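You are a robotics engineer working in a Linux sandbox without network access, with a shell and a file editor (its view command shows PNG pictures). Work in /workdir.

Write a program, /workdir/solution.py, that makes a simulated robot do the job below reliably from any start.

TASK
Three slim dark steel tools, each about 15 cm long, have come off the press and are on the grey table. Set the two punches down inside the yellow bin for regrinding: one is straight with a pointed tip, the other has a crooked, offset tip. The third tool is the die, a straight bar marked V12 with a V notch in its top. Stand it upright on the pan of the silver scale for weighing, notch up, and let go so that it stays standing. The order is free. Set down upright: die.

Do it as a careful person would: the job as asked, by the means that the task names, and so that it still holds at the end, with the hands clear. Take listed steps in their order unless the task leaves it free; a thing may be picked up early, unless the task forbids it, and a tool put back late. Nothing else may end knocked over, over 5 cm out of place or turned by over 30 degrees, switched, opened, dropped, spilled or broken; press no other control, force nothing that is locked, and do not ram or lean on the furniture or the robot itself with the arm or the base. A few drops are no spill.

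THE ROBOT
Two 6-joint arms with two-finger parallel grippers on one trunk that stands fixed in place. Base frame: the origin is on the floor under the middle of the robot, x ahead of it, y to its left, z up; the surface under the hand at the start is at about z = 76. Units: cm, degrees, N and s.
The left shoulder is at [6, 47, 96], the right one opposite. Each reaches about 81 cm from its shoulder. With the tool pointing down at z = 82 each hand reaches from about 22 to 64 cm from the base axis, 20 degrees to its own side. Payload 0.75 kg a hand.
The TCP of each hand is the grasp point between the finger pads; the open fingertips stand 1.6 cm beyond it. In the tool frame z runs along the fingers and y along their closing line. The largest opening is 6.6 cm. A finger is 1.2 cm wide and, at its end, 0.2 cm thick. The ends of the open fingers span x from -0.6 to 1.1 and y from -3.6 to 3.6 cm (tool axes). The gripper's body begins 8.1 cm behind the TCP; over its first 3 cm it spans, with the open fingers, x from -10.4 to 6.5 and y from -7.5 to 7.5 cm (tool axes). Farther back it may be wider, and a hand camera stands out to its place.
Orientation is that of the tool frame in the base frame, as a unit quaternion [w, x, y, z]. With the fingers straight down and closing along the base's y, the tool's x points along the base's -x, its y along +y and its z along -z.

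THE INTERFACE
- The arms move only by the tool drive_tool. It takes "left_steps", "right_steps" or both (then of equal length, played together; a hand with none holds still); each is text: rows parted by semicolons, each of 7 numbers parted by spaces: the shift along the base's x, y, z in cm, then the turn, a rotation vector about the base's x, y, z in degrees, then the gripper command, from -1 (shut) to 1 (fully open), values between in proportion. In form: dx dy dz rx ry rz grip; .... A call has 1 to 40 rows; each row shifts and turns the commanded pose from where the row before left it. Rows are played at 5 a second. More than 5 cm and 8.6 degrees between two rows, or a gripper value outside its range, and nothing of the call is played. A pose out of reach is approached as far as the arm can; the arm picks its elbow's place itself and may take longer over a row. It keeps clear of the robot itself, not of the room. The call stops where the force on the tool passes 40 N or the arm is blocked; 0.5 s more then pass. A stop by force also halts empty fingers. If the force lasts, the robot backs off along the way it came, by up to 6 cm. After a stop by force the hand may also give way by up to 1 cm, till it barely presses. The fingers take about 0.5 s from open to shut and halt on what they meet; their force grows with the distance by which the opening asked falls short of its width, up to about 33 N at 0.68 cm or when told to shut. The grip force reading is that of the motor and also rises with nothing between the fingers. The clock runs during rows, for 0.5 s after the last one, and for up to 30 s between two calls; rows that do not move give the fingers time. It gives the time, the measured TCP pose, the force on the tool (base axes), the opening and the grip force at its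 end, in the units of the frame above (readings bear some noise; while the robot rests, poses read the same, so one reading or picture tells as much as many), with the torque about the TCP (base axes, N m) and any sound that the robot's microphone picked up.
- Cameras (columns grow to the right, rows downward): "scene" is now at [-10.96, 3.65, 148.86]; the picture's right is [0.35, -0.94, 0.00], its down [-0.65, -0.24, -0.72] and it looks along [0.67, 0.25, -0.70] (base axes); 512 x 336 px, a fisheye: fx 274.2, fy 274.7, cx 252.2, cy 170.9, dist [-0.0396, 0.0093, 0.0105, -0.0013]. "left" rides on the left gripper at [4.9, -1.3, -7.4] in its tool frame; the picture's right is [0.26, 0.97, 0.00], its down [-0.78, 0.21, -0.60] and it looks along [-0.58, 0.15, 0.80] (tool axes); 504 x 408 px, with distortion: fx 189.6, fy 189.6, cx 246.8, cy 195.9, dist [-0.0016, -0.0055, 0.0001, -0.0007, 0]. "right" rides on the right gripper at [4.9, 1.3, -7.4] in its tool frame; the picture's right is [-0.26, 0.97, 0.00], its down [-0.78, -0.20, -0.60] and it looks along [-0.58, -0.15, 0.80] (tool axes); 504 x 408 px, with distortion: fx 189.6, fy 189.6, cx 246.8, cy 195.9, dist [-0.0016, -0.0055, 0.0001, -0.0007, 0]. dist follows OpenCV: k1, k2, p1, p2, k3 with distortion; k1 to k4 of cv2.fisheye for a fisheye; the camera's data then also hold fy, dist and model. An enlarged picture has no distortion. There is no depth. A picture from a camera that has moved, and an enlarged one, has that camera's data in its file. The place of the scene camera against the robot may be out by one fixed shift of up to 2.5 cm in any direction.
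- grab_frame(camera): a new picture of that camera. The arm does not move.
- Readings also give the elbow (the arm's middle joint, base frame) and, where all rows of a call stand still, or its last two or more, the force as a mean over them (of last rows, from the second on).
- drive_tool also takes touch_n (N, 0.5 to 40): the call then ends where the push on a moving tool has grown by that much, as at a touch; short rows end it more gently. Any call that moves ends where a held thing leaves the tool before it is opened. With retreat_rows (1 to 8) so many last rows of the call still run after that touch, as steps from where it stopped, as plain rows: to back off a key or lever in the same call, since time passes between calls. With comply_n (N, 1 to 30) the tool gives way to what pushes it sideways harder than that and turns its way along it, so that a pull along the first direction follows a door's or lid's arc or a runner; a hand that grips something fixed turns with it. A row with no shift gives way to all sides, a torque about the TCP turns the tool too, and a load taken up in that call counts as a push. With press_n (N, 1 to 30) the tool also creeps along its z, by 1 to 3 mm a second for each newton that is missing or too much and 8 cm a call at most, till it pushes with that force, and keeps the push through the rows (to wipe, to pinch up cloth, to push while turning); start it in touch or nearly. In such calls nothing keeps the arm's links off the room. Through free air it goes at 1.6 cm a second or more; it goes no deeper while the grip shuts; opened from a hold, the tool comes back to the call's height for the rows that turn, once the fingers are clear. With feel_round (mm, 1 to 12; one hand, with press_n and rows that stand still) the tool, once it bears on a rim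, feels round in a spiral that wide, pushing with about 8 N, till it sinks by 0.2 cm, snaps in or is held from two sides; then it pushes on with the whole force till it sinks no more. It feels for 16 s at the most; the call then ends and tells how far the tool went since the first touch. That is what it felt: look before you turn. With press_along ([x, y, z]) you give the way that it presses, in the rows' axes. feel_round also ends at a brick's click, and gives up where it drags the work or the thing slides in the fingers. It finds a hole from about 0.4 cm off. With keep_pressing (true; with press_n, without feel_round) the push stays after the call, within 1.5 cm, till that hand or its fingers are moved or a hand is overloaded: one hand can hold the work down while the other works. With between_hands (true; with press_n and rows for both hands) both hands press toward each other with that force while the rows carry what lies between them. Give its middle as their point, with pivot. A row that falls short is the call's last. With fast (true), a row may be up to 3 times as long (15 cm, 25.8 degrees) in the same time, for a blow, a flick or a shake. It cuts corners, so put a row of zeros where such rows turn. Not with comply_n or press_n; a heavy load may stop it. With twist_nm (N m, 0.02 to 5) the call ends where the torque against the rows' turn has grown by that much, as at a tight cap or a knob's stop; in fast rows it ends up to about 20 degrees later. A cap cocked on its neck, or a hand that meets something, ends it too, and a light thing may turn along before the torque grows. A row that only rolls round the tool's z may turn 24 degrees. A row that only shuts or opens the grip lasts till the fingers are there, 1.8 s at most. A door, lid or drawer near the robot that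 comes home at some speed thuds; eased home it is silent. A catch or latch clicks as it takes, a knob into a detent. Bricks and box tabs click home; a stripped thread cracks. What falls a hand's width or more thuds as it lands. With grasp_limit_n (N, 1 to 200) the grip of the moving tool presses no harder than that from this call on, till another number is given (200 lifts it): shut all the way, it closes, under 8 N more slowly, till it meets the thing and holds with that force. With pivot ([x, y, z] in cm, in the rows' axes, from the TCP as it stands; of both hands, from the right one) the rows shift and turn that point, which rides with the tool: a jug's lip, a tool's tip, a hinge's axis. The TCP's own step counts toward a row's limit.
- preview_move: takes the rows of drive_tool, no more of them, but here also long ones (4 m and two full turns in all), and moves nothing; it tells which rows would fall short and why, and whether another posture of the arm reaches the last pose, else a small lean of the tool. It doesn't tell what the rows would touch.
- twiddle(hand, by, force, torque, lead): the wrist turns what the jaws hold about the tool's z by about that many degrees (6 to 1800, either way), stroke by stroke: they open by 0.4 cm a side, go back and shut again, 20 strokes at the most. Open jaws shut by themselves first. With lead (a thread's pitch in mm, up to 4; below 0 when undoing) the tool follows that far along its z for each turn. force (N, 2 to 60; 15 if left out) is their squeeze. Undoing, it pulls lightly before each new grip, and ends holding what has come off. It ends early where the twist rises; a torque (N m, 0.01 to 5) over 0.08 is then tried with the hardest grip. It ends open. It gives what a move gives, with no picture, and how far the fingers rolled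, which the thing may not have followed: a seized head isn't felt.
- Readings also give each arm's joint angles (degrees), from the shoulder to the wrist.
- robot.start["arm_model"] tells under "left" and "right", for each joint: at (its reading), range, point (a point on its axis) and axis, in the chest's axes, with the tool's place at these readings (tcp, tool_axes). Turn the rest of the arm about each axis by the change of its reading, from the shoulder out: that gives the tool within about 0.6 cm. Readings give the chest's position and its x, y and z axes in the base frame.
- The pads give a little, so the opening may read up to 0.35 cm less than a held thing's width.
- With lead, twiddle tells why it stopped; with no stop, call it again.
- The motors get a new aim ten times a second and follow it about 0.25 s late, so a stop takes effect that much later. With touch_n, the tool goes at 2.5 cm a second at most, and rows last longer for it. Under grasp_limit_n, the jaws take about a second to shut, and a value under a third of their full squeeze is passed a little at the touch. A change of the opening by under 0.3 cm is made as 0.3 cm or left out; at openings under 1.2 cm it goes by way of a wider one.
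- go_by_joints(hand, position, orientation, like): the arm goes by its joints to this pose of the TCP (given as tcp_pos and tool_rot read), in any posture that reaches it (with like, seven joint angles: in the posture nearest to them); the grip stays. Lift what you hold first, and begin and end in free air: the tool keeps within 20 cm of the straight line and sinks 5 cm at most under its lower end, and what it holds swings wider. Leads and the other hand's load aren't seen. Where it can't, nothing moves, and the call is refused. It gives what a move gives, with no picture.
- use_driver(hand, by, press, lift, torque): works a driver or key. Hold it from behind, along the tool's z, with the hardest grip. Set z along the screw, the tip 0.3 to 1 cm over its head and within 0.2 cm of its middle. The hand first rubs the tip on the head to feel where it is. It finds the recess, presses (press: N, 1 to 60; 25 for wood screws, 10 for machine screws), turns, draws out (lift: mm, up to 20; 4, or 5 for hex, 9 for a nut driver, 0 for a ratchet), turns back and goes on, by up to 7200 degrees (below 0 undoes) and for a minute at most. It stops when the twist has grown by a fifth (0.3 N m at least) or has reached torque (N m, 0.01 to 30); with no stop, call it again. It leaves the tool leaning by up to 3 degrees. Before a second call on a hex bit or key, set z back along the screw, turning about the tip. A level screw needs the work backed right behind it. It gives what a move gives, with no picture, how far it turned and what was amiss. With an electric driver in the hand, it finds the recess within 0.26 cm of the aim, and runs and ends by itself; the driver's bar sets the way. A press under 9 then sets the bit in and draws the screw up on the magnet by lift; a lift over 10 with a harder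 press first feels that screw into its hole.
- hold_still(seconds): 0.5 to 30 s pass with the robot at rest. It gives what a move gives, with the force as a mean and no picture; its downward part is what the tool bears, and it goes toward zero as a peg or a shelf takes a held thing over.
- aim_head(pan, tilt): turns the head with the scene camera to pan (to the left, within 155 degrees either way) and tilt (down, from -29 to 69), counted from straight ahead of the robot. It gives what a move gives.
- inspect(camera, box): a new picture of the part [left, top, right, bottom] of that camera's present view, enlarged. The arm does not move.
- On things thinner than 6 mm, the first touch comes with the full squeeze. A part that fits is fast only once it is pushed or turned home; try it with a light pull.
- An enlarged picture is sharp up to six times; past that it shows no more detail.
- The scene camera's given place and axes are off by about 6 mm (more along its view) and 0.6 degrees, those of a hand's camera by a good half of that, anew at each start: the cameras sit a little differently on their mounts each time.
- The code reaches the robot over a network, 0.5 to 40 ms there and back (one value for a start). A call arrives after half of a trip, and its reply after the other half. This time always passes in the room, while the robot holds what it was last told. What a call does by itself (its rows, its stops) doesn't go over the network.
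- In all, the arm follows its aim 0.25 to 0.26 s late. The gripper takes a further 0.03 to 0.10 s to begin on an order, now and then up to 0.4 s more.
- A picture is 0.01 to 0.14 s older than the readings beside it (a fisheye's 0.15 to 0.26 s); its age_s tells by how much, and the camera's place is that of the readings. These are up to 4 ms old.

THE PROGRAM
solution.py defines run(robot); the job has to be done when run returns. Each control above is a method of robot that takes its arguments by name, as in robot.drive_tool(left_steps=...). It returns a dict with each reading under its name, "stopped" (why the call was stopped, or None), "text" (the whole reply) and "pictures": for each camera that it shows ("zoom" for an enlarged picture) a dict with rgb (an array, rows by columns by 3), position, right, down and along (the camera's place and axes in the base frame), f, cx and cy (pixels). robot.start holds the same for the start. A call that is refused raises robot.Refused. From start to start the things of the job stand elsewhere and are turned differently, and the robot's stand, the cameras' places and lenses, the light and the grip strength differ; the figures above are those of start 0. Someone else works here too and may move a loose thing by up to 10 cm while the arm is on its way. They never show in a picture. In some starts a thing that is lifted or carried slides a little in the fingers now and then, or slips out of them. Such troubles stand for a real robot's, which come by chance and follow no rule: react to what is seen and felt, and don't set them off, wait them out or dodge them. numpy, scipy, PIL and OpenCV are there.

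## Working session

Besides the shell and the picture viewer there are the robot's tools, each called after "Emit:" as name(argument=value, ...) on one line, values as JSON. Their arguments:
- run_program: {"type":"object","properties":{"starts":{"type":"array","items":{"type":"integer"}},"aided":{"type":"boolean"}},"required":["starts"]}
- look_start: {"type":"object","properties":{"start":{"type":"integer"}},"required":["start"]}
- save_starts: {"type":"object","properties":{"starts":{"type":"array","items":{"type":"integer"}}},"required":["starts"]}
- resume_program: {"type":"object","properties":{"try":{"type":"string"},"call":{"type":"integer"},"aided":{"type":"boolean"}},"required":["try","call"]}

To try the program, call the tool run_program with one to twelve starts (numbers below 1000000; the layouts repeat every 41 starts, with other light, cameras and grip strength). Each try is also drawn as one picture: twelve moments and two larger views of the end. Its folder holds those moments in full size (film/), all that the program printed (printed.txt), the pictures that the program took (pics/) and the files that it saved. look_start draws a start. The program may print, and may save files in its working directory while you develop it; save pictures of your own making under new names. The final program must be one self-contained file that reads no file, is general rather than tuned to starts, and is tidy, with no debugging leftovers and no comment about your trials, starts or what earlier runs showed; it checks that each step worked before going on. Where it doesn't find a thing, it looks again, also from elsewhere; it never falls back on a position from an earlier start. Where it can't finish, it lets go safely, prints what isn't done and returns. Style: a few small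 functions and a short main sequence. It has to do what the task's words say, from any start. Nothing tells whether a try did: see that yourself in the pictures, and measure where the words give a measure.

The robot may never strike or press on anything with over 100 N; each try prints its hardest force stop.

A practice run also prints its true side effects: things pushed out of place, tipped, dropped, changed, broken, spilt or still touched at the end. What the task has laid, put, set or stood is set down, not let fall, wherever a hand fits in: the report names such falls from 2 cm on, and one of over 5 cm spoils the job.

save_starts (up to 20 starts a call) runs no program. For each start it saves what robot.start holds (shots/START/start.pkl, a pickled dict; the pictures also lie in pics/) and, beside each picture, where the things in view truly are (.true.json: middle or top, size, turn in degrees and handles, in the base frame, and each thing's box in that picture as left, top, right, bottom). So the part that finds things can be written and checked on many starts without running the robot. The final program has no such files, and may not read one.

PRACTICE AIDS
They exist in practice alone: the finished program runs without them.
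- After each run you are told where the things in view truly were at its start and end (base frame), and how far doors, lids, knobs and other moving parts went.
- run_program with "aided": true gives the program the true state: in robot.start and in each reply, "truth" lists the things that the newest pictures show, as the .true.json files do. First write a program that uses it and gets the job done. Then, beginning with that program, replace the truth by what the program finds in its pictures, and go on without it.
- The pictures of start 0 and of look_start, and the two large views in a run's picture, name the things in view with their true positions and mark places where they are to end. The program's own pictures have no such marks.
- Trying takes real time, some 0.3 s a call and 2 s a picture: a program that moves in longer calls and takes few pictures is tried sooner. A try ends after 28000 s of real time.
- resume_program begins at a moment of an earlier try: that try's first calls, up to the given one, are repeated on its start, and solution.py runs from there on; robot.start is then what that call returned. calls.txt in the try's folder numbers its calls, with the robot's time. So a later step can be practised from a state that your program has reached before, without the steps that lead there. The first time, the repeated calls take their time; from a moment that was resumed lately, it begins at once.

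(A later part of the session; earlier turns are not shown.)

View /workdir/runs/015_start26/film.png

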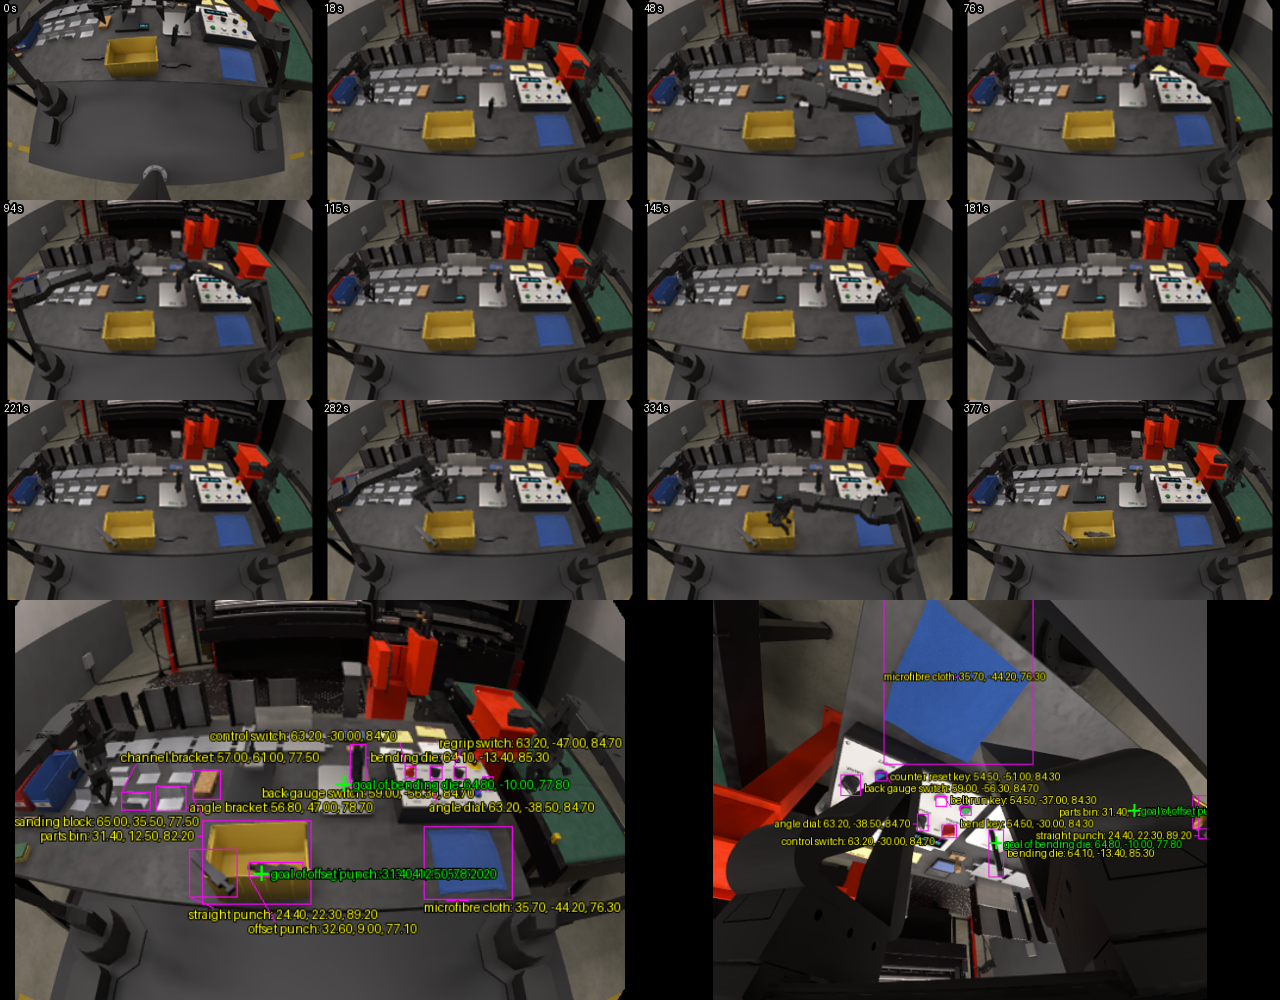

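```bash
cd /workdir && wc -l src/* && cat mk.sh && cat src/p1_geometry.py src/p2_shapes.py
```

```text
   62 src/p1_geometry.py
   66 src/p2_shapes.py
  178 src/p3_vision.py
  181 src/p4_arm.py
  215 src/p5_cell.py
  131 src/p6_plans.py
  223 src/p7_job.py
 1056 total
#!/bin/bash
# mk.sh exp.py : experiment on top of src p1..p3 ; mk.sh dev : whole program with logging ; mk.sh final
cd /workdir
case $1 in
 final) cat src/p*.py > solution.py;;
 dev) cat src/p*.py devwrap.py > solution.py; [ -n "$2" ] && echo "_TEST=$2" >> solution.py;;
 *) cat src/p[123]*.py exp_common.py $1 devwrap.py > solution.py;;
esac
python3 -c "import ast;ast.parse(open('solution.py').read())"
from itertools import product

import cv2
import numpy as np
from scipy.spatial import ConvexHull
from scipy.spatial.transform import Rotation

TABLE = 76.0
UP = np.array([0.0, 0.0, 1.0])


# ---------------------------------------------------------------- poses (4 x 4 matrices, cm and degrees)

def pose(at=(0, 0, 0), turn=(0, 0, 0)):
    """The pose at a place, turned by a rotation or a rotation vector. Stacks of either give a stack of poses."""
    matrix = (turn if isinstance(turn, Rotation) else Rotation.from_rotvec(turn, degrees=True)).as_matrix()
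    out = np.zeros(np.broadcast_shapes(np.shape(at)[:-1], matrix.shape[:-2]) + (4, 4))
    out[..., :3, :3], out[..., :3, 3], out[..., 3, 3] = matrix, at, 1
    return out


def turn_of(frame):
    return Rotation.from_matrix(frame[..., :3, :3])


def apply(frame, points):
    shift = frame[:3, 3] if frame.ndim == 2 else frame[:, None, :3, 3]
    return np.asarray(points) @ frame[..., :3, :3].swapaxes(-1, -2) + shift


def inverse(frame):
    return np.linalg.inv(frame)


def step_between(start, end):
    """Shift and rotation vector, in base axes, that take one pose to the other."""
    return np.r_[end[:3, 3] - start[:3, 3], (turn_of(end) * turn_of(start).inv()).as_rotvec(degrees=True)]


def stepped(frame, step):
    step = np.r_[step, np.zeros(6 - len(step))]
    return pose(frame[:3, 3] + step[:3], Rotation.from_rotvec(step[3:], degrees=True) * turn_of(frame))


def norm(vector):
    return np.linalg.norm(vector, axis=-1)


def unit(vector):
    return vector / np.maximum(norm(vector), 1e-9)[..., None]


def excess(value, limit):
    return np.maximum(value - limit, 0)


def bearing(vector):
    return np.degrees(np.arctan2(vector[..., 1], vector[..., 0]))


def box(xs, ys, zs):
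    return np.array([(x, y, z) for x in xs for y in ys for z in zs], float)


# ---------------------------------------------------------------- shapes

class Shape:
    """Flat faces with points along their edges. `look` is 'dark', 'bright' or 'yellow' against the table."""

    def __init__(self, faces, look, spacing):
        self.faces = [np.array(face, float) for face in faces]
        self.look = look
        self.normals = np.array([unit(np.cross(f, np.roll(f, -1, 0)).sum(0)) for f in self.faces])
        self.middles = np.array([face.mean(0) for face in self.faces])
        self.corners = np.unique(np.vstack(self.faces), axis=0)
        edges = {tuple(sorted((tuple(a), tuple(b)))) for f in self.faces for a, b in zip(f, np.roll(f, -1, 0))}
        points, tangents = [], []
        for a, b in np.array(sorted(edges)):
            count = round(norm(b - a) / spacing)
            points += [a + (b - a) * (i + 0.5) / count for i in range(count)]
            tangents += [unit(b - a)] * count
        self.points, self.tangents = np.array(points), np.array(tangents)


def prism(outline, low, high):
    """The faces of a counter-clockwise outline drawn out along z; the two caps come last."""
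    sides = [[(*a, low), (*b, low), (*b, high), (*a, high)] for a, b in zip(outline, outline[1:] + outline[:1])]
    return sides + [[(*p, low) for p in outline[::-1]], [(*p, high) for p in outline]]


def mirrored(half):
    return [(x, -y) for x, y in half] + [(x, y) for x, y in half[::-1] if y]


def rounded_rectangle(length, width, radius):
    return [(np.sign(np.cos(mid)) * (length / 2 - radius) + radius * np.cos(mid + arc),
             np.sign(np.sin(mid)) * (width / 2 - radius) + radius * np.sin(mid + arc))
            for mid in np.radians([45, 135, 225, 315]) for arc in np.radians([-45, -15, 15, 45])]


def bin_faces():
    """A stacking bin with its low front at +x; each wall is seen from both sides."""
    (x, y), cut = BIN_HALF, 0.35
    rim = [(x, y - 1.2), (x, y - cut), (x - cut, y), (cut - x, y), (-x, y - cut)]
    rim += [(a, -b) for a, b in rim[::-1]]
    foot = [(a - 0.2 * np.sign(a), b - 0.2 * np.sign(b), 0) for a, b in rim]
    faces = [[foot[i], foot[i + 1], (*rim[i + 1], BIN_HEIGHT), (*rim[i], BIN_HEIGHT)] for i in range(len(rim) - 1)]
    faces += [[foot[-1], foot[0], (*rim[0], BIN_FRONT), (*rim[-1], BIN_FRONT)], foot[::-1]]
    return faces + [face[::-1] for face in faces]


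BIN_HALF, BIN_HEIGHT, BIN_FRONT, BIN_FLOOR = np.array([11.75, 7.5]), 12.5, 6.5, 0.4
HALF_THICK, PAN_HEIGHT = 0.75, 1.8
# The tools' x runs from the tang to the tip or the notch, their z through the thickness.
STRAIGHT = Shape(prism(mirrored([(-7.8, 1), (-6.85, 1), (-6.85, .5), (-5, .5), (-5, 1.4), (-2.4, 1.4), (-2.05, 1.1),
                                 (5.4, 1.1), (7.8, 0)]), -HALF_THICK, HALF_THICK), 'dark', 0.5)
OFFSET = Shape(prism([(-7.5, -1.2), (-7.1, -1.2), (-7.1, -1), (-5.25, -1), (-5.25, -1.9), (-.25, -1.9), (1.95, .1),
                      (4.55, .1), (7, -.85), (7.5, -.55), (4.75, 1.9), (.55, 1.9), (0, .9), (-5.25, .9), (-5.25, 0),
                      (-7.1, 0), (-7.1, .2), (-7.5, .2)], -HALF_THICK, HALF_THICK), 'dark', 0.5)
DIE = Shape(prism(mirrored([(-7.5, .65), (-5.5, .65), (-5.5, 2), (-2.5, 2), (-1.5, 1.7), (7.5, 1.7), (7.5, .6),
                            (6.9, 0)]), -HALF_THICK, HALF_THICK), 'dark', 0.5)
SCALE = Shape(prism(rounded_rectangle(22, 17, 2.0), PAN_HEIGHT - 0.5, PAN_HEIGHT), 'bright', 0.7)
BIN = Shape(bin_faces(), 'yellow', 1.0)

FLAT = pose([0, 0, HALF_THICK])
FLIPPED = FLAT @ pose(turn=[180, 0, 0])
UPRIGHT = pose([0, 0, 7.5], [0, -90, 0])
ON_EDGE = pose([0, 0, 1.85], [90, 0, 0])
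```

```bash
cd /workdir && cat src/p3_vision.py src/p4_arm.py
```

```text
# ---------------------------------------------------------------- fitting shapes to pictures

HIDDEN = 9


class Body:
    """A pose that a fit may move away from where it is expected, within `doubt` (cm and degrees, base axes)."""

    def __init__(self, expected, doubt, shape=None):
        self.pose, self.expected, self.doubt, self.shape = expected, expected, doubt, shape


class View:
    """An enlarged picture, taken by a camera that rides on the body `carrier`."""

    def __init__(self, picture, carrier, carrier_as_read):
        self.f, self.centre = picture['f'], np.array([picture['cx'], picture['cy']])
        self.carrier, self.mount = carrier, inverse(carrier_as_read) @ camera_pose(picture)
        self.rgb = picture['rgb'].astype(np.float32)
        self.hidden = np.zeros(self.rgb.shape[:2], np.uint8)
        self.slopes = {}

    @property
    def camera(self):
        return self.carrier.pose @ self.mount

    def pixels(self, points):
        local = apply(inverse(self.camera), points)
        return local[..., :2] / np.maximum(local[..., 2:], 0.5) * self.f + self.centre

    def paint(self, canvas, points, value):
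        corners = np.clip(self.pixels(points), -2e4, 2e4)
        cv2.fillPoly(canvas, [np.int32(corners * 16)], value, shift=4)

    def slope(self, look, blur):
        """The gradient of the picture as that look shows in it, in contrast per blur length."""
        if (look, blur) not in self.slopes:
            red, green, blue = np.moveaxis(self.rgb, -1, 0)
            if look == 'yellow':
                image = np.clip(np.log((np.minimum(red, green * 1.2) + 12) / (blue + 12)), 0.15, 0.75)
            else:
                image = np.log((red + green + blue) / 3 + 15)
            image = cv2.GaussianBlur(image, (0, 0), blur)
            self.slopes[look, blur] = np.dstack(np.gradient(image)[::-1]) * np.float32(2.5 * blur)
        return self.slopes[look, blur]


def camera_pose(picture):
    axes = np.transpose([picture['right'], picture['down'], picture['along']])
    return pose(picture['position'], Rotation.from_matrix(axes))


def sample(image, pixels, outside=0, mode=cv2.INTER_LINEAR):
    return cv2.remap(image, np.float32(pixels), None, mode, borderValue=outside)


def visible_edges(view, shape, frame, masked=True):
    """Edge points that the view shows: places, picture normals toward the brighter side, and if that side is known."""
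    eye = apply(inverse(frame), view.camera[:3, 3])
    facing = np.flatnonzero(((eye - shape.middles) * shape.normals).sum(1) > 0)
    tones = np.zeros(view.hidden.shape, np.int16)
    for i in sorted(facing, key=lambda i: (len(shape.faces[i]) > 4, -norm(eye - shape.middles[i]))):
        shiny = frame[2, :3] @ shape.normals[i] > 0.6
        view.paint(tones, apply(frame, shape.faces[i]), 2 if shape.look != 'dark' else 1 if shiny else -2)
    if masked:
        tones[view.hidden > 0] = HIDDEN
    points = apply(frame, shape.points)
    pixels = view.pixels(points)
    along = unit(view.pixels(points + 0.05 * shape.tangents @ frame[:3, :3].T) - pixels)
    normals = along[:, ::-1] * (1, -1)
    sides = pixels[:, None] + normals[:, None] * [[1.5], [-1.5]]
    ahead, behind = sample(tones, sides, HIDDEN, cv2.INTER_NEAREST).T
    seen = (ahead != behind) & (ahead != HIDDEN) & (behind != HIDDEN) & (apply(inverse(view.camera), points)[:, 2] > 2)
    return points[seen], (normals * np.sign(ahead - behind)[:, None])[seen], (abs(ahead - behind) > 1)[seen]


def edge_offsets(view, body, reach):
    """For each visible edge point, how many pixels away the picture has that edge, and how clearly."""
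    points, normals, signed = visible_edges(view, body.shape, body.pose)
    if not len(points):
        return points, normals, np.zeros(0), np.zeros(0)
    span = np.linspace(-1, 1, 21)
    probes = view.pixels(points)[:, None] + normals[:, None] * (span * reach)[:, None]
    blur = 1.2 if reach < 8 else 2.0
    contrast = (sample(view.slope(body.shape.look, blur), probes) * normals[:, None]).sum(-1)
    contrast = np.where(signed[:, None], np.maximum(contrast, 0), abs(contrast))
    contrast[sample(view.hidden, probes, 1, cv2.INTER_NEAREST) > 0] = 0
    best = np.clip(np.argmax(np.sqrt(contrast) * (1 - 0.5 * span ** 2), 1), 1, len(span) - 2)
    rows = np.arange(len(best))
    before, peak, after = (contrast[rows, best + i] for i in (-1, 0, 1))
    between = np.clip((after - before) / np.maximum(2 * (2 * peak - before - after), 1e-6), -1, 1)
    return points, normals, (span[best] + 0.1 * between) * reach, peak ** 2 / (peak ** 2 + 0.08 ** 2)


def bodies_in(sights):
    return list(dict.fromkeys(body for view, thing in sights for body in (view.carrier, thing)))


def fit(sights, reach, bodies=None):
    """Moves the bodies, or all things and cameras, till the edges of each (view, thing) lie on those in the picture."""
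    bodies = bodies or bodies_in(sights)
    inverse_doubt = 1 / np.concatenate([body.doubt for body in bodies])
    for reach in np.r_[np.geomspace(reach, 3, 9), 3, 3]:
        normal = np.diag(inverse_doubt ** 2)
        wish = np.concatenate([step_between(body.pose, body.expected) for body in bodies]) * inverse_doubt ** 2
        for view, thing in sights:
            points, normals, offsets, clarity = edge_offsets(view, thing, reach)
            local = apply(inverse(view.camera), points)
            pull = np.c_[normals, -(normals * local[:, :2]).sum(1) / local[:, 2]] * view.f / local[:, 2:]
            pull = pull @ view.camera[:3, :3].T
            rows = np.hstack([np.c_[pull, np.radians(np.cross(points - body.pose[:3, 3], pull))]
                              * ((body is thing) - (body is view.carrier)) for body in bodies])
            weights = clarity / (1 + (offsets / (0.3 * reach)) ** 2) / (0.5 * reach) ** 2
            normal += rows.T @ (rows * weights[:, None])
            wish += rows.T @ (weights * offsets)
        damping = np.tile([1, 1, 1, 0.05, 0.05, 0.05], len(bodies)) * 0.3
        for body, step in zip(bodies, np.linalg.solve(normal + np.diag(damping), wish).reshape(-1, 6)):
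            body.pose = stepped(body.pose, step)


def match(sights):
    """The share of the visible edges that the pictures confirm; a few edge points count for little."""
    confirmed, total = 0, 15
    for view, thing in sights:
        points, _, offsets, clarity = edge_offsets(view, thing, 4.0)
        slack = 1 + 0.06 * view.f / norm(points - view.camera[:3, 3])
        confirmed, total = confirmed + (clarity / (1 + (offsets / slack) ** 4)).sum(), total + len(points)
    return confirmed / total


def best_fit(thing, trials, reach, support=None):
    """Fits the thing from each (guess, views) and keeps the first fit or a clearly better one; gives its sights.

    With supporting sights of other things, the cameras are fitted along with it.
    """
    everything = bodies_in([(view, thing) for _, views in trials for view in views] + (support or []))
    before, outcomes = [body.pose for body in everything], []
    for guess, views in trials:
        for body, frame in zip(everything, before):
            body.pose = frame
        thing.pose = thing.expected = guess
        sights = [(view, thing) for view in views]
        fit(sights + (support or []), reach, [thing] if support is None else None)
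        outcomes.append((match(sights), sights, [body.pose for body in everything]))
    _, sights, after = max(outcomes, key=lambda outcome: outcome[0] + 0.03 * (outcome is outcomes[0]))
    for body, frame in zip(everything, after):
        body.pose = frame
    thing.expected = thing.pose
    return sights


def search(view, shape, starts, half, cell, count=3):
    """Slides each start pose over the table by up to `half`; gives the (score, pose) that the picture shows best."""
    axis = np.arange(-half, half + cell / 2, cell)
    shifts = np.stack(np.broadcast_arrays(axis[:, None], axis[None], 0), -1).reshape(-1, 3)
    to_camera = inverse(view.camera)
    local_shifts = np.float32(shifts @ to_camera[:3, :3].T)
    blur = round(max(1.2, 0.4 * cell * view.f / norm(starts[0][:3, 3] - view.camera[:3, 3])), 1)
    slope = view.slope(shape.look, blur) * (view.hidden == 0)[..., None]
    slope = slope / (norm(slope)[..., None] + np.float32(0.1))
    scores = np.zeros((len(starts), len(shifts)))
    for score, start in zip(scores, starts):
        points, normals, signed = visible_edges(view, shape, start, masked=False)
        if len(points) > 15:
            keep = slice(None, None, 1 + len(points) // 80)
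            local = np.float32(apply(to_camera, points[keep]))[:, None] + local_shifts
            pixels = local[..., :2] / np.maximum(local[..., 2:], 0.5) * view.f + np.float32(view.centre)
            agreement = np.einsum('psk,pk->ps', sample(slope, pixels), np.float32(normals[keep]))
            score[:] = np.where(signed[keep, None], agreement, abs(agreement)).mean(0)
    found = []
    for _ in range(count):
        start, shift = np.unravel_index(scores.argmax(), scores.shape)
        found.append((scores.max(), stepped(starts[start], shifts[shift])))
        alike = [norm(step_between(other, starts[start])[3:]) < 25 for other in starts]
        scores[np.ix_(alike, norm(shifts - shifts[shift]) < 2.5)] = -1
    return found


# ---------------------------------------------------------------- the arms

DOWN = pose(turn=[0, 180, 0])
ARM_LENGTH, EASY_REACH, HAND_LENGTH, WIDE_OPEN = 60.6, 54.5, 20.0, 6.6
TRAVEL_HEIGHT = TABLE + 25
FINGER = np.array([(x, y, z) for x, thickness, z in [(-.6, .3, 1.6), (1.1, .3, 1.6), (2.9, 2.2, -3.2), (2.9, 2.2, -4.5),
                                                     (-2.3, 2.4, -5), (2.2, 3, -8.1), (-2.3, 3, -8.1)]
                   for y in (0, thickness)])
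PAD = np.array([0.25, 0, 0.7])


class Trouble(Exception):
    """A step did not work; the job goes on with a new look."""


def tool_pose(at, heading, pitch=0.0, roll=0.0):
    """Fingers down with the camera looking toward `heading`, then pointed that way by `pitch` and rolled."""
    angles = np.stack(np.broadcast_arrays(heading, np.negative(pitch), roll), -1)
    return pose(at, Rotation.from_euler('ZYX', angles, degrees=True)) @ DOWN


def swung(held, angle):
    """A held thing's pose in the tool frame, once it has turned between the pads."""
    return pose(PAD, np.multiply.outer(angle, [0, 1, 0])) @ pose(-PAD) @ held


class Arm:
    """One arm. `pose` is where its tool truly is: the reading, put right by what the cameras last showed."""

    doubt = (0.6, 0.6, 0.6, 2.0, 2.0, 2.0)

    def __init__(self, robot, side):
        self.robot, self.side, self.sign = robot, side, 1 if side == 'left' else -1
        self.shoulder = np.add(robot.start['chest position'], robot.start['arm_model'][side]['point'][1])
        self.reply, self.error, self.bias = robot.start, np.eye(4), np.zeros(3)
        self.opening, self.load, self.taken_at, self.picture = WIDE_OPEN, None, None, None
        self.expected = self.read
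        self.mount = inverse(self.read) @ camera_pose(robot.start['pictures'][side])

    @property
    def read(self):
        return pose(self.reply[self.side + '_tcp_pos'],
                    Rotation.from_quat(np.roll(self.reply[self.side + '_tool_rot'], -1)))

    @property
    def pose(self):
        return self.read @ self.error

    @pose.setter
    def pose(self, frame):
        self.error = inverse(self.read) @ frame

    @property
    def width(self):
        return self.reply[self.side + '_grip_width']

    @property
    def held(self):
        return inverse(self.pose) @ self.load.pose

    def hand_parts(self, width):
        """The hand as convex parts in the tool frame: two fingers, rail, body and the two camera housings."""
        finger = FINGER + (0, width / 2, 0)
        return [finger, finger * (1, -1, 1), box((-2.6, 2.6), (-7.5, 7.5), (-10.6, -8.1)),
                box((-3, 3), (-3, 3), (-23, -10)), box((3.9, 6.3), (0, -2.5 * self.sign), (-9, -6.5)),
                box((-10.4, -5.5), (-2.3, 2.3), (-14, -9.3))]

    def parts(self):
        """Hand and links as convex parts in the base frame."""
        joint = box(*[(-3.5, 3.5)] * 3)
        shoulder, elbow, wrist = self.shoulder, self.reply[self.side + '_elbow'], self.wrist(self.pose) + self.shoulder
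        links = [np.vstack([joint + a, joint + b]) for a, b in ((shoulder, elbow), (elbow, wrist))]
        return [apply(self.pose, part) for part in self.hand_parts(self.width)] + links

    def wrist(self, tools):
        return tools[..., :3, 3] - HAND_LENGTH * tools[..., :3, 2] - self.shoulder

    def strain(self, tools):
        """How near a tool pose comes to the arm's full stretch, its joint limits or a straight wrist."""
        wrist = self.wrist(tools)
        distance = norm(wrist)
        steep = np.arccos(wrist[..., 2] / distance) + np.arccos(np.minimum(distance / ARM_LENGTH, 1))
        forearm = Rotation.from_euler('ZY', np.stack([bearing(wrist), np.degrees(steep)], -1), degrees=True)
        roll, bend, spin = abs((forearm.inv() * turn_of(tools)).as_euler('ZYZ', degrees=True)).T
        return (excess(distance, EASY_REACH) ** 2 / 2 + excess(22, distance) + excess(30, bend) ** 2 / 100
                + (excess(bend, 115) + excess(roll, 120) + excess(spin, 160)) / 4)

    def within_reach(self, tool, reach=EASY_REACH):
        """The pose, leaned away from the shoulder as far as needed to keep the elbow bent."""
        axis = unit(np.cross(tool[:3, 3] - self.shoulder, UP))
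        leaned = pose(tool[:3, 3], Rotation.from_rotvec(np.outer(np.arange(0, 60, 0.25), axis), degrees=True)
                      * turn_of(tool))
        return leaned[np.argmin(excess(norm(self.wrist(leaned)), reach + 1e-6))]

    def polar(self, tool):
        """Bearing and distance from the shoulder, height, and the tool's heading off that bearing, pitch and roll."""
        out = tool[:3, 3] - self.shoulder
        heading, dip, roll = turn_of(tool @ DOWN).as_euler('ZYX', degrees=True)
        return np.array([bearing(out), norm(out[:2]), tool[2, 3], (heading - bearing(out) + 180) % 360 - 180, -dip, roll])

    def from_polar(self, azimuth, distance, height, spin, pitch, roll):
        at = apply(pose([*self.shoulder[:2], height], azimuth * UP), [distance, 0, 0])
        return tool_pose(at, azimuth + spin, pitch, roll)

    def drive(self, steps, **options):
        """Plays the steps and tells if they all ran; a held thing rides along."""
        grip = 2 * self.opening / WIDE_OPEN - 1
        held = self.held if self.load else None
        for first in range(0, len(steps), 40):
            rows = ';'.join(' '.join(f'{value:.4f}' for value in (*step, grip)) for step in steps[first:first + 40])
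            try:
                self.reply = self.robot.drive_tool(**{self.side + '_steps': rows}, **options)
            except self.robot.Refused as refusal:
                raise Trouble(f'a move was refused: {refusal}') from refusal
            self.picture, self.bias = None, turn_of(self.error).as_rotvec(degrees=True)
            if self.load:
                self.load.pose = self.pose @ held
                if self.width < HALF_THICK:
                    lost, self.load, lost.pose = self.load, None, None
                    raise Trouble(f'the {lost.name} left the fingers')
            if self.reply['stopped']:
                return False
        return True

    def follow(self, path, speed, **options):
        """Moves through the tool poses at `speed` cm a row. Steps count from the reading, so sag stays made up for."""
        steps = []
        for start, end in zip([self.pose, *path], path):
            step = step_between(start, end)
            count = int(max(norm(step[:3]) / speed, norm(step[3:]) / min(3 * speed, 8))) + 1
            steps += [step / count] * count
        return self.drive(steps, **options)

    def settle(self, target, slack=0.3):
        """Takes up what the soft joints lag behind."""
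        for _ in range(4):
            miss = step_between(self.pose, target)
            near = norm(miss[:3]) < slack and norm(miss[3:]) < 5 * slack
            if near or not self.follow([stepped(self.pose, 0.8 * miss)], 0.5):
                break

    def feel_down(self, height):
        """Lowers the tool to that height or to a touch near it; a stop higher up comes from friction."""
        for touch in (8, 14, 20):
            self.follow([stepped(self.pose, (height - self.pose[2, 3]) * UP)], 0.15, touch_n=touch)
            if self.pose[2, 3] < height + 1.7:
                return
        raise Trouble(f'the {self.side} hand does not get down')

    def sweep(self, stops, speed):
        """Moves through the polar stops, round the shoulder."""
        reach = max(EASY_REACH, norm(self.wrist(self.from_polar(*stops[-1]))))
        path = []
        for start, end in zip([self.polar(self.pose), *stops], stops):
            change = abs(end - start)
            count = int(1.2 * max(norm(change[:3]) / speed, (change[0] + norm(change[3:])) / min(3 * speed, 8))) + 1
            path += [self.within_reach(self.from_polar(*at), reach) for at in np.linspace(start, end, count + 1)[1:]]
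        return self.follow(path, 1.3 * speed)

    def travel(self, target, height=TRAVEL_HEIGHT):
        """Up, round at the lesser reach, and down to the target. Friction alone can stop a move, so it tries again."""
        for speed in np.array([1, 0.5, 0.3]) * (2 if self.load else 3.5):
            start, end = self.polar(self.pose), self.polar(target)
            inner, outer = sorted((start, end), key=lambda stop: stop[1])
            over = [np.r_[stop[:2], max(stop[2], height), stop[3:]] for stop in (start, np.r_[outer[0], inner[1:]], end)]
            near = norm(step_between(self.pose, target)[:2]) < 3 and abs(end - start)[3:].max() < 20
            if self.sweep([end] if near else [*over, end], speed):
                return
        raise Trouble(f'the {self.side} arm was stopped on its way')

    def grip(self, opening):
        self.opening, self.load = opening, None
        if not any(self.drive(np.zeros((3, 6))) for _ in range(3)):
            raise Trouble(f'the {self.side} fingers were stopped')

    def park(self):
        home = self.from_polar(0, 26, TABLE + 30, -45 * self.sign, 0, 0)
        if norm(step_between(self.pose, home)[:3]) > 5:
            self.travel(home)
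```

```bash
cd /workdir && cat src/p5_cell.py src/p6_plans.py
```

```text
# ---------------------------------------------------------------- finding things

RESTING = (2, 2, 0.01, 0.01, 0.01, 6)
LOOSE = (1.5, 1.5, 1.5, 8, 8, 8)
SEEN = 0.55
TILES = [(x, y, TABLE) for x in (34, 58) for y in (-36, -12, 12, 36)]


class Thing(Body):
    """`stances` are the ways it can rest; `holds` are points between parallel flanks, in its own frame."""

    def __init__(self, name, shape, stances, holds=()):
        super().__init__(None, RESTING, shape)
        self.name, self.stances, self.holds = name, stances, np.array(holds, float)

    @property
    def corners(self):
        return apply(self.pose, self.shape.corners)

    @property
    def middle(self):
        return apply(self.pose, self.shape.corners.mean(0))

    @property
    def stands(self):
        return self.pose is not None and self.pose[2, 0] > 0.9


def spun(frame, most=180):
    """The pose turned about the vertical, by each ten degrees up to `most` either way."""
    return [stepped(frame, [0, 0, 0, 0, 0, yaw]) for yaw in range(-most, most + 1, 10)]


def candidates(thing, searches, half, cell):
    """The trials worth fitting, best first, from sliding the start poses of each (view, starts) over the table."""
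    found = [(score, guess, [view]) for view, starts in searches
             for score, guess in search(view, thing.shape, starts, half, cell)]
    found.sort(key=lambda each: -each[0])
    return [(guess, views) for score, guess, views in found if score >= 0.8 * found[0][0]]


class Cell:
    """The robot, its cameras and what they have shown."""

    def __init__(self, robot):
        self.robot = robot
        self.arms = self.left, self.right = Arm(robot, 'left'), Arm(robot, 'right')
        self.landmarks = self.bin, self.scale = Thing('bin', BIN, [np.eye(4)]), Thing('scale', SCALE, [np.eye(4)])
        self.die = Thing('die', DIE, [UPRIGHT, FLAT, ON_EDGE], [(5, 0, 0)])
        self.punches = [Thing('straight punch', STRAIGHT, [FLAT], [(3.2, 0, 0), (-3.7, 0, 0)]),
                        Thing('offset punch', OFFSET, [FLAT, FLIPPED], [(3.3, 1, 0), (-3.7, -0.5, 0)])]
        self.covered = np.zeros((0, 3))
        robot.aim_head(pan=0, tilt=46)
        self.head_as_read = camera_pose(robot.grab_frame(camera='scene')['pictures']['scene'])
        self.head = Body(self.head_as_read, (1.2, 1.2, 1.2, 0.5, 0.5, 0.5))

    @property
    def pan(self):
        """The middle of the scale's pan."""
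        return self.scale.pose[:3, 3] + (1.8, 0, PAN_HEIGHT)

    def other(self, arm):
        return self.left if arm is self.right else self.right

    def others(self, thing):
        """The other things whose places are known."""
        everything = *self.landmarks, self.die, *self.punches
        return [other for other in everything if other is not thing and other.pose is not None]

    def zoom(self, points=None, arm=None):
        """An enlarged picture that holds the points, or all the view, from that hand or else the scene camera."""
        camera = arm.side if arm else 'scene'
        lens = self.robot.start['pictures'][camera]
        size = np.array(lens['rgb'].shape[1::-1])
        frame = [0, 0, *size]
        if points is not None:
            local = apply(inverse(arm.pose @ arm.mount if arm else self.head.pose), points)
            angle = np.arctan2(norm(local[:, :2]), local[:, 2])
            pixels = unit(local[:, :2]) * lens['f'] * (np.tan(angle) if arm else angle)[:, None]
            half = np.clip(np.ptp(pixels, axis=0).max() / 2 + 10, 43, 160)
            middle = np.clip((pixels.min(0) + pixels.max(0)) / 2 + (lens['cx'], lens['cy']), half, size - half)
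            frame = [*(middle - half), *(middle + half)]
        return self.robot.inspect(camera=camera, box=[int(side) for side in frame])['pictures']['zoom']

    def scene_view(self, thing, picture=None):
        self.head.expected = pose(self.head.pose[:3, 3], turn_of(self.head_as_read))
        view = View(picture or self.zoom(thing.corners), self.head, self.head_as_read)
        return self.masked(view, thing, self.left.parts() + self.right.parts())

    def hand_view(self, thing, arm):
        if arm.picture is None:
            arm.picture = self.zoom(arm=arm)
        arm.expected = arm.read @ pose(turn=0.8 * arm.bias)
        return self.masked(View(arm.picture, arm, arm.read), thing, arm.parts()[:3] + self.other(arm).parts())

    def masked(self, view, thing, parts):
        """Marks where those parts of the robot, and things in front, hide the thing."""
        eye = view.camera[:3, 3]
        for part in parts:
            if (apply(inverse(view.camera), part)[:, 2] > 1).any():
                outline = cv2.convexHull(np.float32(view.pixels(part)), returnPoints=False).ravel()
                view.paint(view.hidden, part[outline], 1)
        for other in self.others(thing) if thing.pose is not None else []:
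            near, far = apply(inverse(other.pose), [eye, thing.middle])[:, None] - other.shape.middles
            between = (near * other.shape.normals).sum(1) * (far * other.shape.normals).sum(1) < 0
            for face, hides in zip(other.shape.faces, between):
                if hides or (thing in self.landmarks and other not in self.landmarks):
                    view.paint(view.hidden, apply(other.pose, face), 1)
        view.hidden = cv2.dilate(view.hidden, cv2.getStructuringElement(cv2.MORPH_ELLIPSE, (11, 11)))
        return view

    def track(self, landmark):
        """Measures bin or scale with the scene camera, also if it has been moved; gives the sights of it."""
        known = landmark.pose
        sights = best_fit(landmark, [(known, [self.scene_view(landmark)])], 8)
        if match(sights) < SEEN:
            wide = self.scene_view(landmark, self.zoom(landmark.middle + box((-22, 22), (-22, 22), (0,))))
            moved = best_fit(landmark, candidates(landmark, [(wide, spun(known, 60))], 12, 1.0), 12)
            if match(moved) > SEEN:
                return moved
            landmark.pose = landmark.expected = known
        return sights

    def orient(self, *arms):
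        """Finds by bin and scale how the cameras truly stand; gives the sights that show this."""
        landmarks = [landmark for landmark in self.landmarks if landmark.pose is not None]
        sights = [sight for landmark in landmarks for sight in self.track(landmark)]
        if landmarks:
            for arm in arms:
                from_hand = [(self.hand_view(landmark, arm), landmark) for landmark in landmarks]
                fit(from_hand[:1], 28, [arm])
                fit(from_hand, 14, [arm])
                sights += from_hand
            fit(sights, 8)
        return sights

    def search_for(self, thing, places, arms=()):
        """Searches round each (view, place) for the thing in any stance, checked by the nearer of those hands."""
        thing.pose, thing.doubt, most = None, RESTING, 20 if thing is self.scale else 180
        support = self.orient(*arms)
        searches = [(view, [start for stance in thing.stances for start in spun(pose(place) @ stance, most)])
                    for view, place in places]
        trials = candidates(thing, searches, 13, 1.0 if thing in self.landmarks else 0.6)
        for thing.pose, views in trials if arms else ():
            nearer = min(arms, key=lambda arm: norm(arm.pose[:3, 3] - thing.middle))
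            if views[0].carrier is not nearer:
                views.append(self.hand_view(thing, nearer))
        if match(best_fit(thing, trials, 10, support)) < SEEN:
            thing.pose = None
        return thing.pose is not None

    def survey(self, *things):
        """Looks table and pan over with the scene camera; a thing that it misses is left without a pose."""
        pictures = [self.zoom(place + box((-19, 19), (-19, 19), (0, 6))) for place in TILES]
        for thing in things:
            thing.pose = None
            places = [(self.scene_view(thing, picture), place) for picture, place in zip(pictures, TILES)]
            if thing is self.die:
                places.append(self.pan_place())
            self.search_for(thing, places, () if thing in self.landmarks else self.arms)

    def pan_place(self):
        return self.scene_view(self.die, self.zoom(self.pan + box((-12, 12), (-12, 12), (0, 15)))), self.pan

    def scout(self, thing):
        """Seeks the thing with the hands' cameras, over one part of the table after the other; tells if it is found."""
        for place in TILES:
            arm = self.left if place[1] > 0 else self.right
            self.other(arm).park()
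            azimuth, distance, *_ = arm.polar(pose(place))
            arm.travel(arm.within_reach(arm.from_polar(azimuth, max(distance - 12, 26), TRAVEL_HEIGHT, 0, 10, 0)))
            if self.search_for(thing, [(self.hand_view(thing, arm), place)], [arm]):
                break
        arm.park()
        return thing.pose is not None

    def look_at(self, thing, arm):
        """Measures a resting thing with the hand's camera, also if it has been moved; tells if it was seen."""
        support, known = self.orient(arm), thing.pose
        from_afar = best_fit(thing, [(known, [self.scene_view(thing)])], 8)
        if match(from_afar) > SEEN:
            support, known = support + from_afar, thing.pose
        view = self.hand_view(thing, arm)
        trials = [(known, [view])] + candidates(thing, [(view, spun(known, 60))], 11, 0.4)
        if match(best_fit(thing, trials, 14, support)) < SEEN:
            thing.pose = None
        return thing.pose is not None

    def look_at_load(self, arm, *helpers):
        """Measures how the held thing sits; it may have slid or swung between the fingers."""
        thing, held = arm.load, arm.held
        for helper in helpers:
            helper.picture = self.zoom(np.r_[self.scale.corners, thing.corners], helper)
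        support = self.orient(arm, *helpers)
        thing.pose, thing.doubt = arm.pose @ held, LOOSE
        views = [self.hand_view(thing, each) for each in (arm, *helpers)] + [self.scene_view(thing)]
        swings = [arm.pose @ swung(held, angle) for angle in sorted(range(-60, 61, 12), key=abs)]
        slides = [thing.pose @ pose([shift, 0, 0]) for shift in (-2.4, -1.2, 1.2, 2.4)]
        sights = best_fit(thing, [(guess, views) for guess in swings + slides], 16)
        fit(sights + support, 12)
        return match(sights)

    def look_in_bin(self, arm):
        """Notes which spots of the bin's floor are covered by steel; gives their area."""
        self.orient(arm)
        view = self.hand_view(self.bin, arm)
        spots = box(*(np.arange(1 - half, half - 0.9, 0.5) for half in BIN_HALF), (BIN_FLOOR + HALF_THICK,))
        pixels = view.pixels(apply(self.bin.pose, spots))[None]
        red, green, blue = sample(view.rgb, pixels)[0].T
        shown = sample(view.hidden, pixels, 1, cv2.INTER_NEAREST)[0] == 0
        yellow = red - blue
        self.covered = spots[shown & (yellow < 0.35 * np.median(yellow[shown]))]
        return 0.25 * len(self.covered)


# ---------------------------------------------------------------- choosing poses

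LYING_OPENING, RELEASE_OPENING = 5.4, 3.6
HOPELESS = 25


def blocks(cell, but=None):
    """What stands on the table, as (frame, x range, y range, top)."""
    (x, y), rim, scale = BIN_HALF, TABLE + BIN_HEIGHT, pose(cell.scale.pose[:3, 3])
    walls = [((-x, x), (y - .4, y), rim), ((-x, x), (-y, .4 - y), rim), ((-x, 1 - x), (-y, y), rim),
             ((x - .4, x), (y - 1.2, y), rim), ((x - .4, x), (-y, 1.2 - y), rim), ((x - .4, x), (-y, y), TABLE + BIN_FRONT)]
    found = [(cell.bin.pose, *wall) for wall in walls]
    control_panel, height_gauge = ((-13, 12), (-50, -15), TABLE + 11), ((-2, 14), (20, 34), TABLE + 20)
    found += [(scale, *control_panel), (scale, *height_gauge)]
    if cell.die is not but and cell.die.stands:
        found += [(pose(cell.die.pose[:3, 3]), (-2.5, 2.5), (-2.5, 2.5), cell.die.pose[2, 3] + 7.5)]
    return found


def clearance(points, obstacles):
    """For each set of points, the least distance to the obstacles."""
    gaps = []
    for frame, xs, ys, top in obstacles:
        x, y, _ = np.moveaxis(apply(inverse(frame), points), -1, 0)
        outside = np.maximum(xs[0] - x, x - xs[1]), np.maximum(ys[0] - y, y - ys[1]), points[..., 2] - top
        gaps.append(np.sqrt(sum(np.maximum(side, 0) ** 2 for side in outside).min(-1)))
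    return np.min(gaps, 0)


def hand_points(arm, width):
    """Points on the hand's skin, about a centimetre apart."""
    points = []
    for part in arm.hand_parts(width):
        for a, b in part[ConvexHull(part).simplices[:, [[0, 1], [1, 2], [2, 0]]].reshape(-1, 2)]:
            points += list(np.linspace(a, b, int(norm(b - a) / 1.2) + 2))
    points = np.array([point for point in points if point[2] > -15])
    return points[np.unique(np.round(points), axis=0, return_index=True)[1]]


def backed_off(tools, thing, distance):
    """The way to a standing thing is along the fingers, to a lying one from above."""
    return tools @ pose([0, 0, -distance]) if thing.stands else pose(distance * UP) @ tools


def grasp_cost(cell, arm, thing, tools, opening):
    """Strain and crowding of each grasp and of the way to it, and how far it is from square to the flanks."""
    squareness = abs(tools[:, :3, 1] @ thing.pose[:3, 1:3]).max(1)
    cost, points = 100 * (1 - squareness), hand_points(arm, opening)
    for back in (0, 2.5, 5):
        moved = backed_off(tools, thing, back)
        gap = clearance(apply(moved, points), blocks(cell, thing))
        cost = cost + 0.7 * arm.strain(moved) + 4 * excess(1.5, gap) + HOPELESS * (gap < 0.3)
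    return cost


def grasps(thing):
    """Grasps across the tool at each hold, from above or aslant, with the fingers off the ground."""
    flanks = [side * axis for axis in thing.pose[:3, 1:3].T if abs(axis[2]) < 0.6 for side in (1, -1)]
    slants = list(product((28, 35, 40, 45), (0,)) if thing.stands else product(range(-36, 46, 9), (0, -12, 12)))
    tools = []
    for spot, across, (pitch, roll) in product(apply(thing.pose, thing.holds), flanks, slants):
        tool = tool_pose(spot, bearing(across) - 90, 0, np.degrees(np.arcsin(across[2])) + roll)
        tool = tool @ pose(turn=[0, -pitch, 0])
        lift = excess(thing.corners[:, 2].min() + 0.1 + 0.02 * abs(roll), apply(tool, FINGER)[:, 2].min())
        tools.append(stepped(tool, lift * UP))
    return np.array(tools)


def plan_standing(arm, held, place):
    """The cost and the tool pose that stand the die at about that place, for a hand that holds it so."""
    shifts = box((-3, -1.5, 0), (-1.5, 0, 1.5), (0,))
    stands = np.array([stand for shift in shifts for stand in spun(pose(place + shift) @ UPRIGHT)])
    tools = stands @ inverse(held)
    costs = arm.strain(tools) + 0.1 * norm(stands[:, :2, 3] - place[:2]) + 0.02 * norm(arm.wrist(tools))
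    return costs.min(), tools[costs.argmin()]


def plan_bin_view(cell, arm):
    """The tool pose from which the hand's camera sees all the bin's floor, clear of the fingers."""
    tools = np.array([tool_pose([0, 0, 0], heading, pitch) for heading in range(0, 360, 10) for pitch in (-20, -10, 0)])
    cameras = tools @ arm.mount
    tools[:, :3, 3] = cell.bin.pose[:3, 3] + 32 * UP - cameras[:, :3, 3]
    return tools[np.argmin(arm.strain(tools) + cameras[:, 2, 2])]


def plan_laying(cell, arm, punch, held, near=None, freedom=1.0):
    """The cost and the tool pose that lay the punch lowest in the bin, one end on its floor, with the hand clear.

    The third result is the tool pose at which that end first touches; from there on the punch turns in the fingers,
    and the fourth is how it then sits in them.
    """
    hand, walls, random = hand_points(arm, RELEASE_OPENING), blocks(cell), np.random.default_rng(0)
    covered = apply(cell.bin.pose, cell.covered[::6])
    sinks, long_end = np.sign(held[0, 3]), -np.sign(inverse(held)[0, 3])

    def judge(choices):
        x, y, heading, pitch, roll, eased, gap = choices.T
        tools = tool_pose(np.c_[x, y, 0 * x], heading, pitch, roll)
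        laid = tools @ swung(held, sinks * abs(eased))
        corners = apply(laid, punch.shape.corners)
        rise = TABLE + BIN_FLOOR + abs(gap) - corners[..., 2].min(1)
        tools[:, 2, 3] = rise
        low, high = apply(laid, [(7.7 * long_end, 0, 0), (-7.7 * long_end, 0, 0)]).swapaxes(0, 1)
        toppled = low + 15.4 * unit((high - low) * (1, 1, 0))
        across = abs(apply(inverse(cell.bin.pose), np.concatenate([corners, toppled[:, None]], 1))[..., :2])
        cost = laid[:, 2, 3] + rise - TABLE + 2 * abs(gap) + 0.01 * abs(eased) + 0.02 * abs(roll) + arm.strain(tools)
        cost += 5 * excess(across, BIN_HALF - 2).max(1).sum(1) + 8 * excess(1.4, clearance(apply(tools, hand), walls))
        cost += 3 * excess(TABLE + 2.5, rise)
        cost += 0.5 * excess(3, norm(corners[:, :, None, :2] - covered[:, :2]).min((1, 2), initial=3))
        return cost, tools

    spread = np.r_[freedom * np.array([3, 3, 15, 12, 10]), 10, 1]
    if near is None:
        headings = bearing(cell.bin.pose[:3, 0]) + np.array([0, 180])
        seeds = [np.r_[cell.bin.pose[:2, 3], heading, np.zeros(4)] for heading in headings]
    else:
        azimuth, _, _, spin, pitch, roll = arm.polar(near)
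        seeds = [np.r_[near[:2, 3], azimuth + spin, pitch, roll, 0, 0]]
    outcomes = []
    for seed in seeds:
        choices = seed + spread * random.standard_normal((300, 7))
        for shrink in np.geomspace(0.7, 0.05, 12):
            best = choices[np.argsort(judge(choices)[0])[:10]]
            choices = np.r_[best, best.repeat(12, 0) + shrink * spread * random.standard_normal((120, 7))]
        cost, tools = judge(best[:1])
        outcomes.append((cost[0], tools[0], sinks * abs(best[0, 5])))
    cost, tool, eased = min(outcomes, key=lambda outcome: outcome[0])
    laid, hanging = (apply(tool @ swung(held, angle), punch.shape.corners) for angle in (eased, 0))
    return cost, tool, stepped(tool, (laid - hanging)[hanging[:, 2].argmin()]), swung(held, eased)
```

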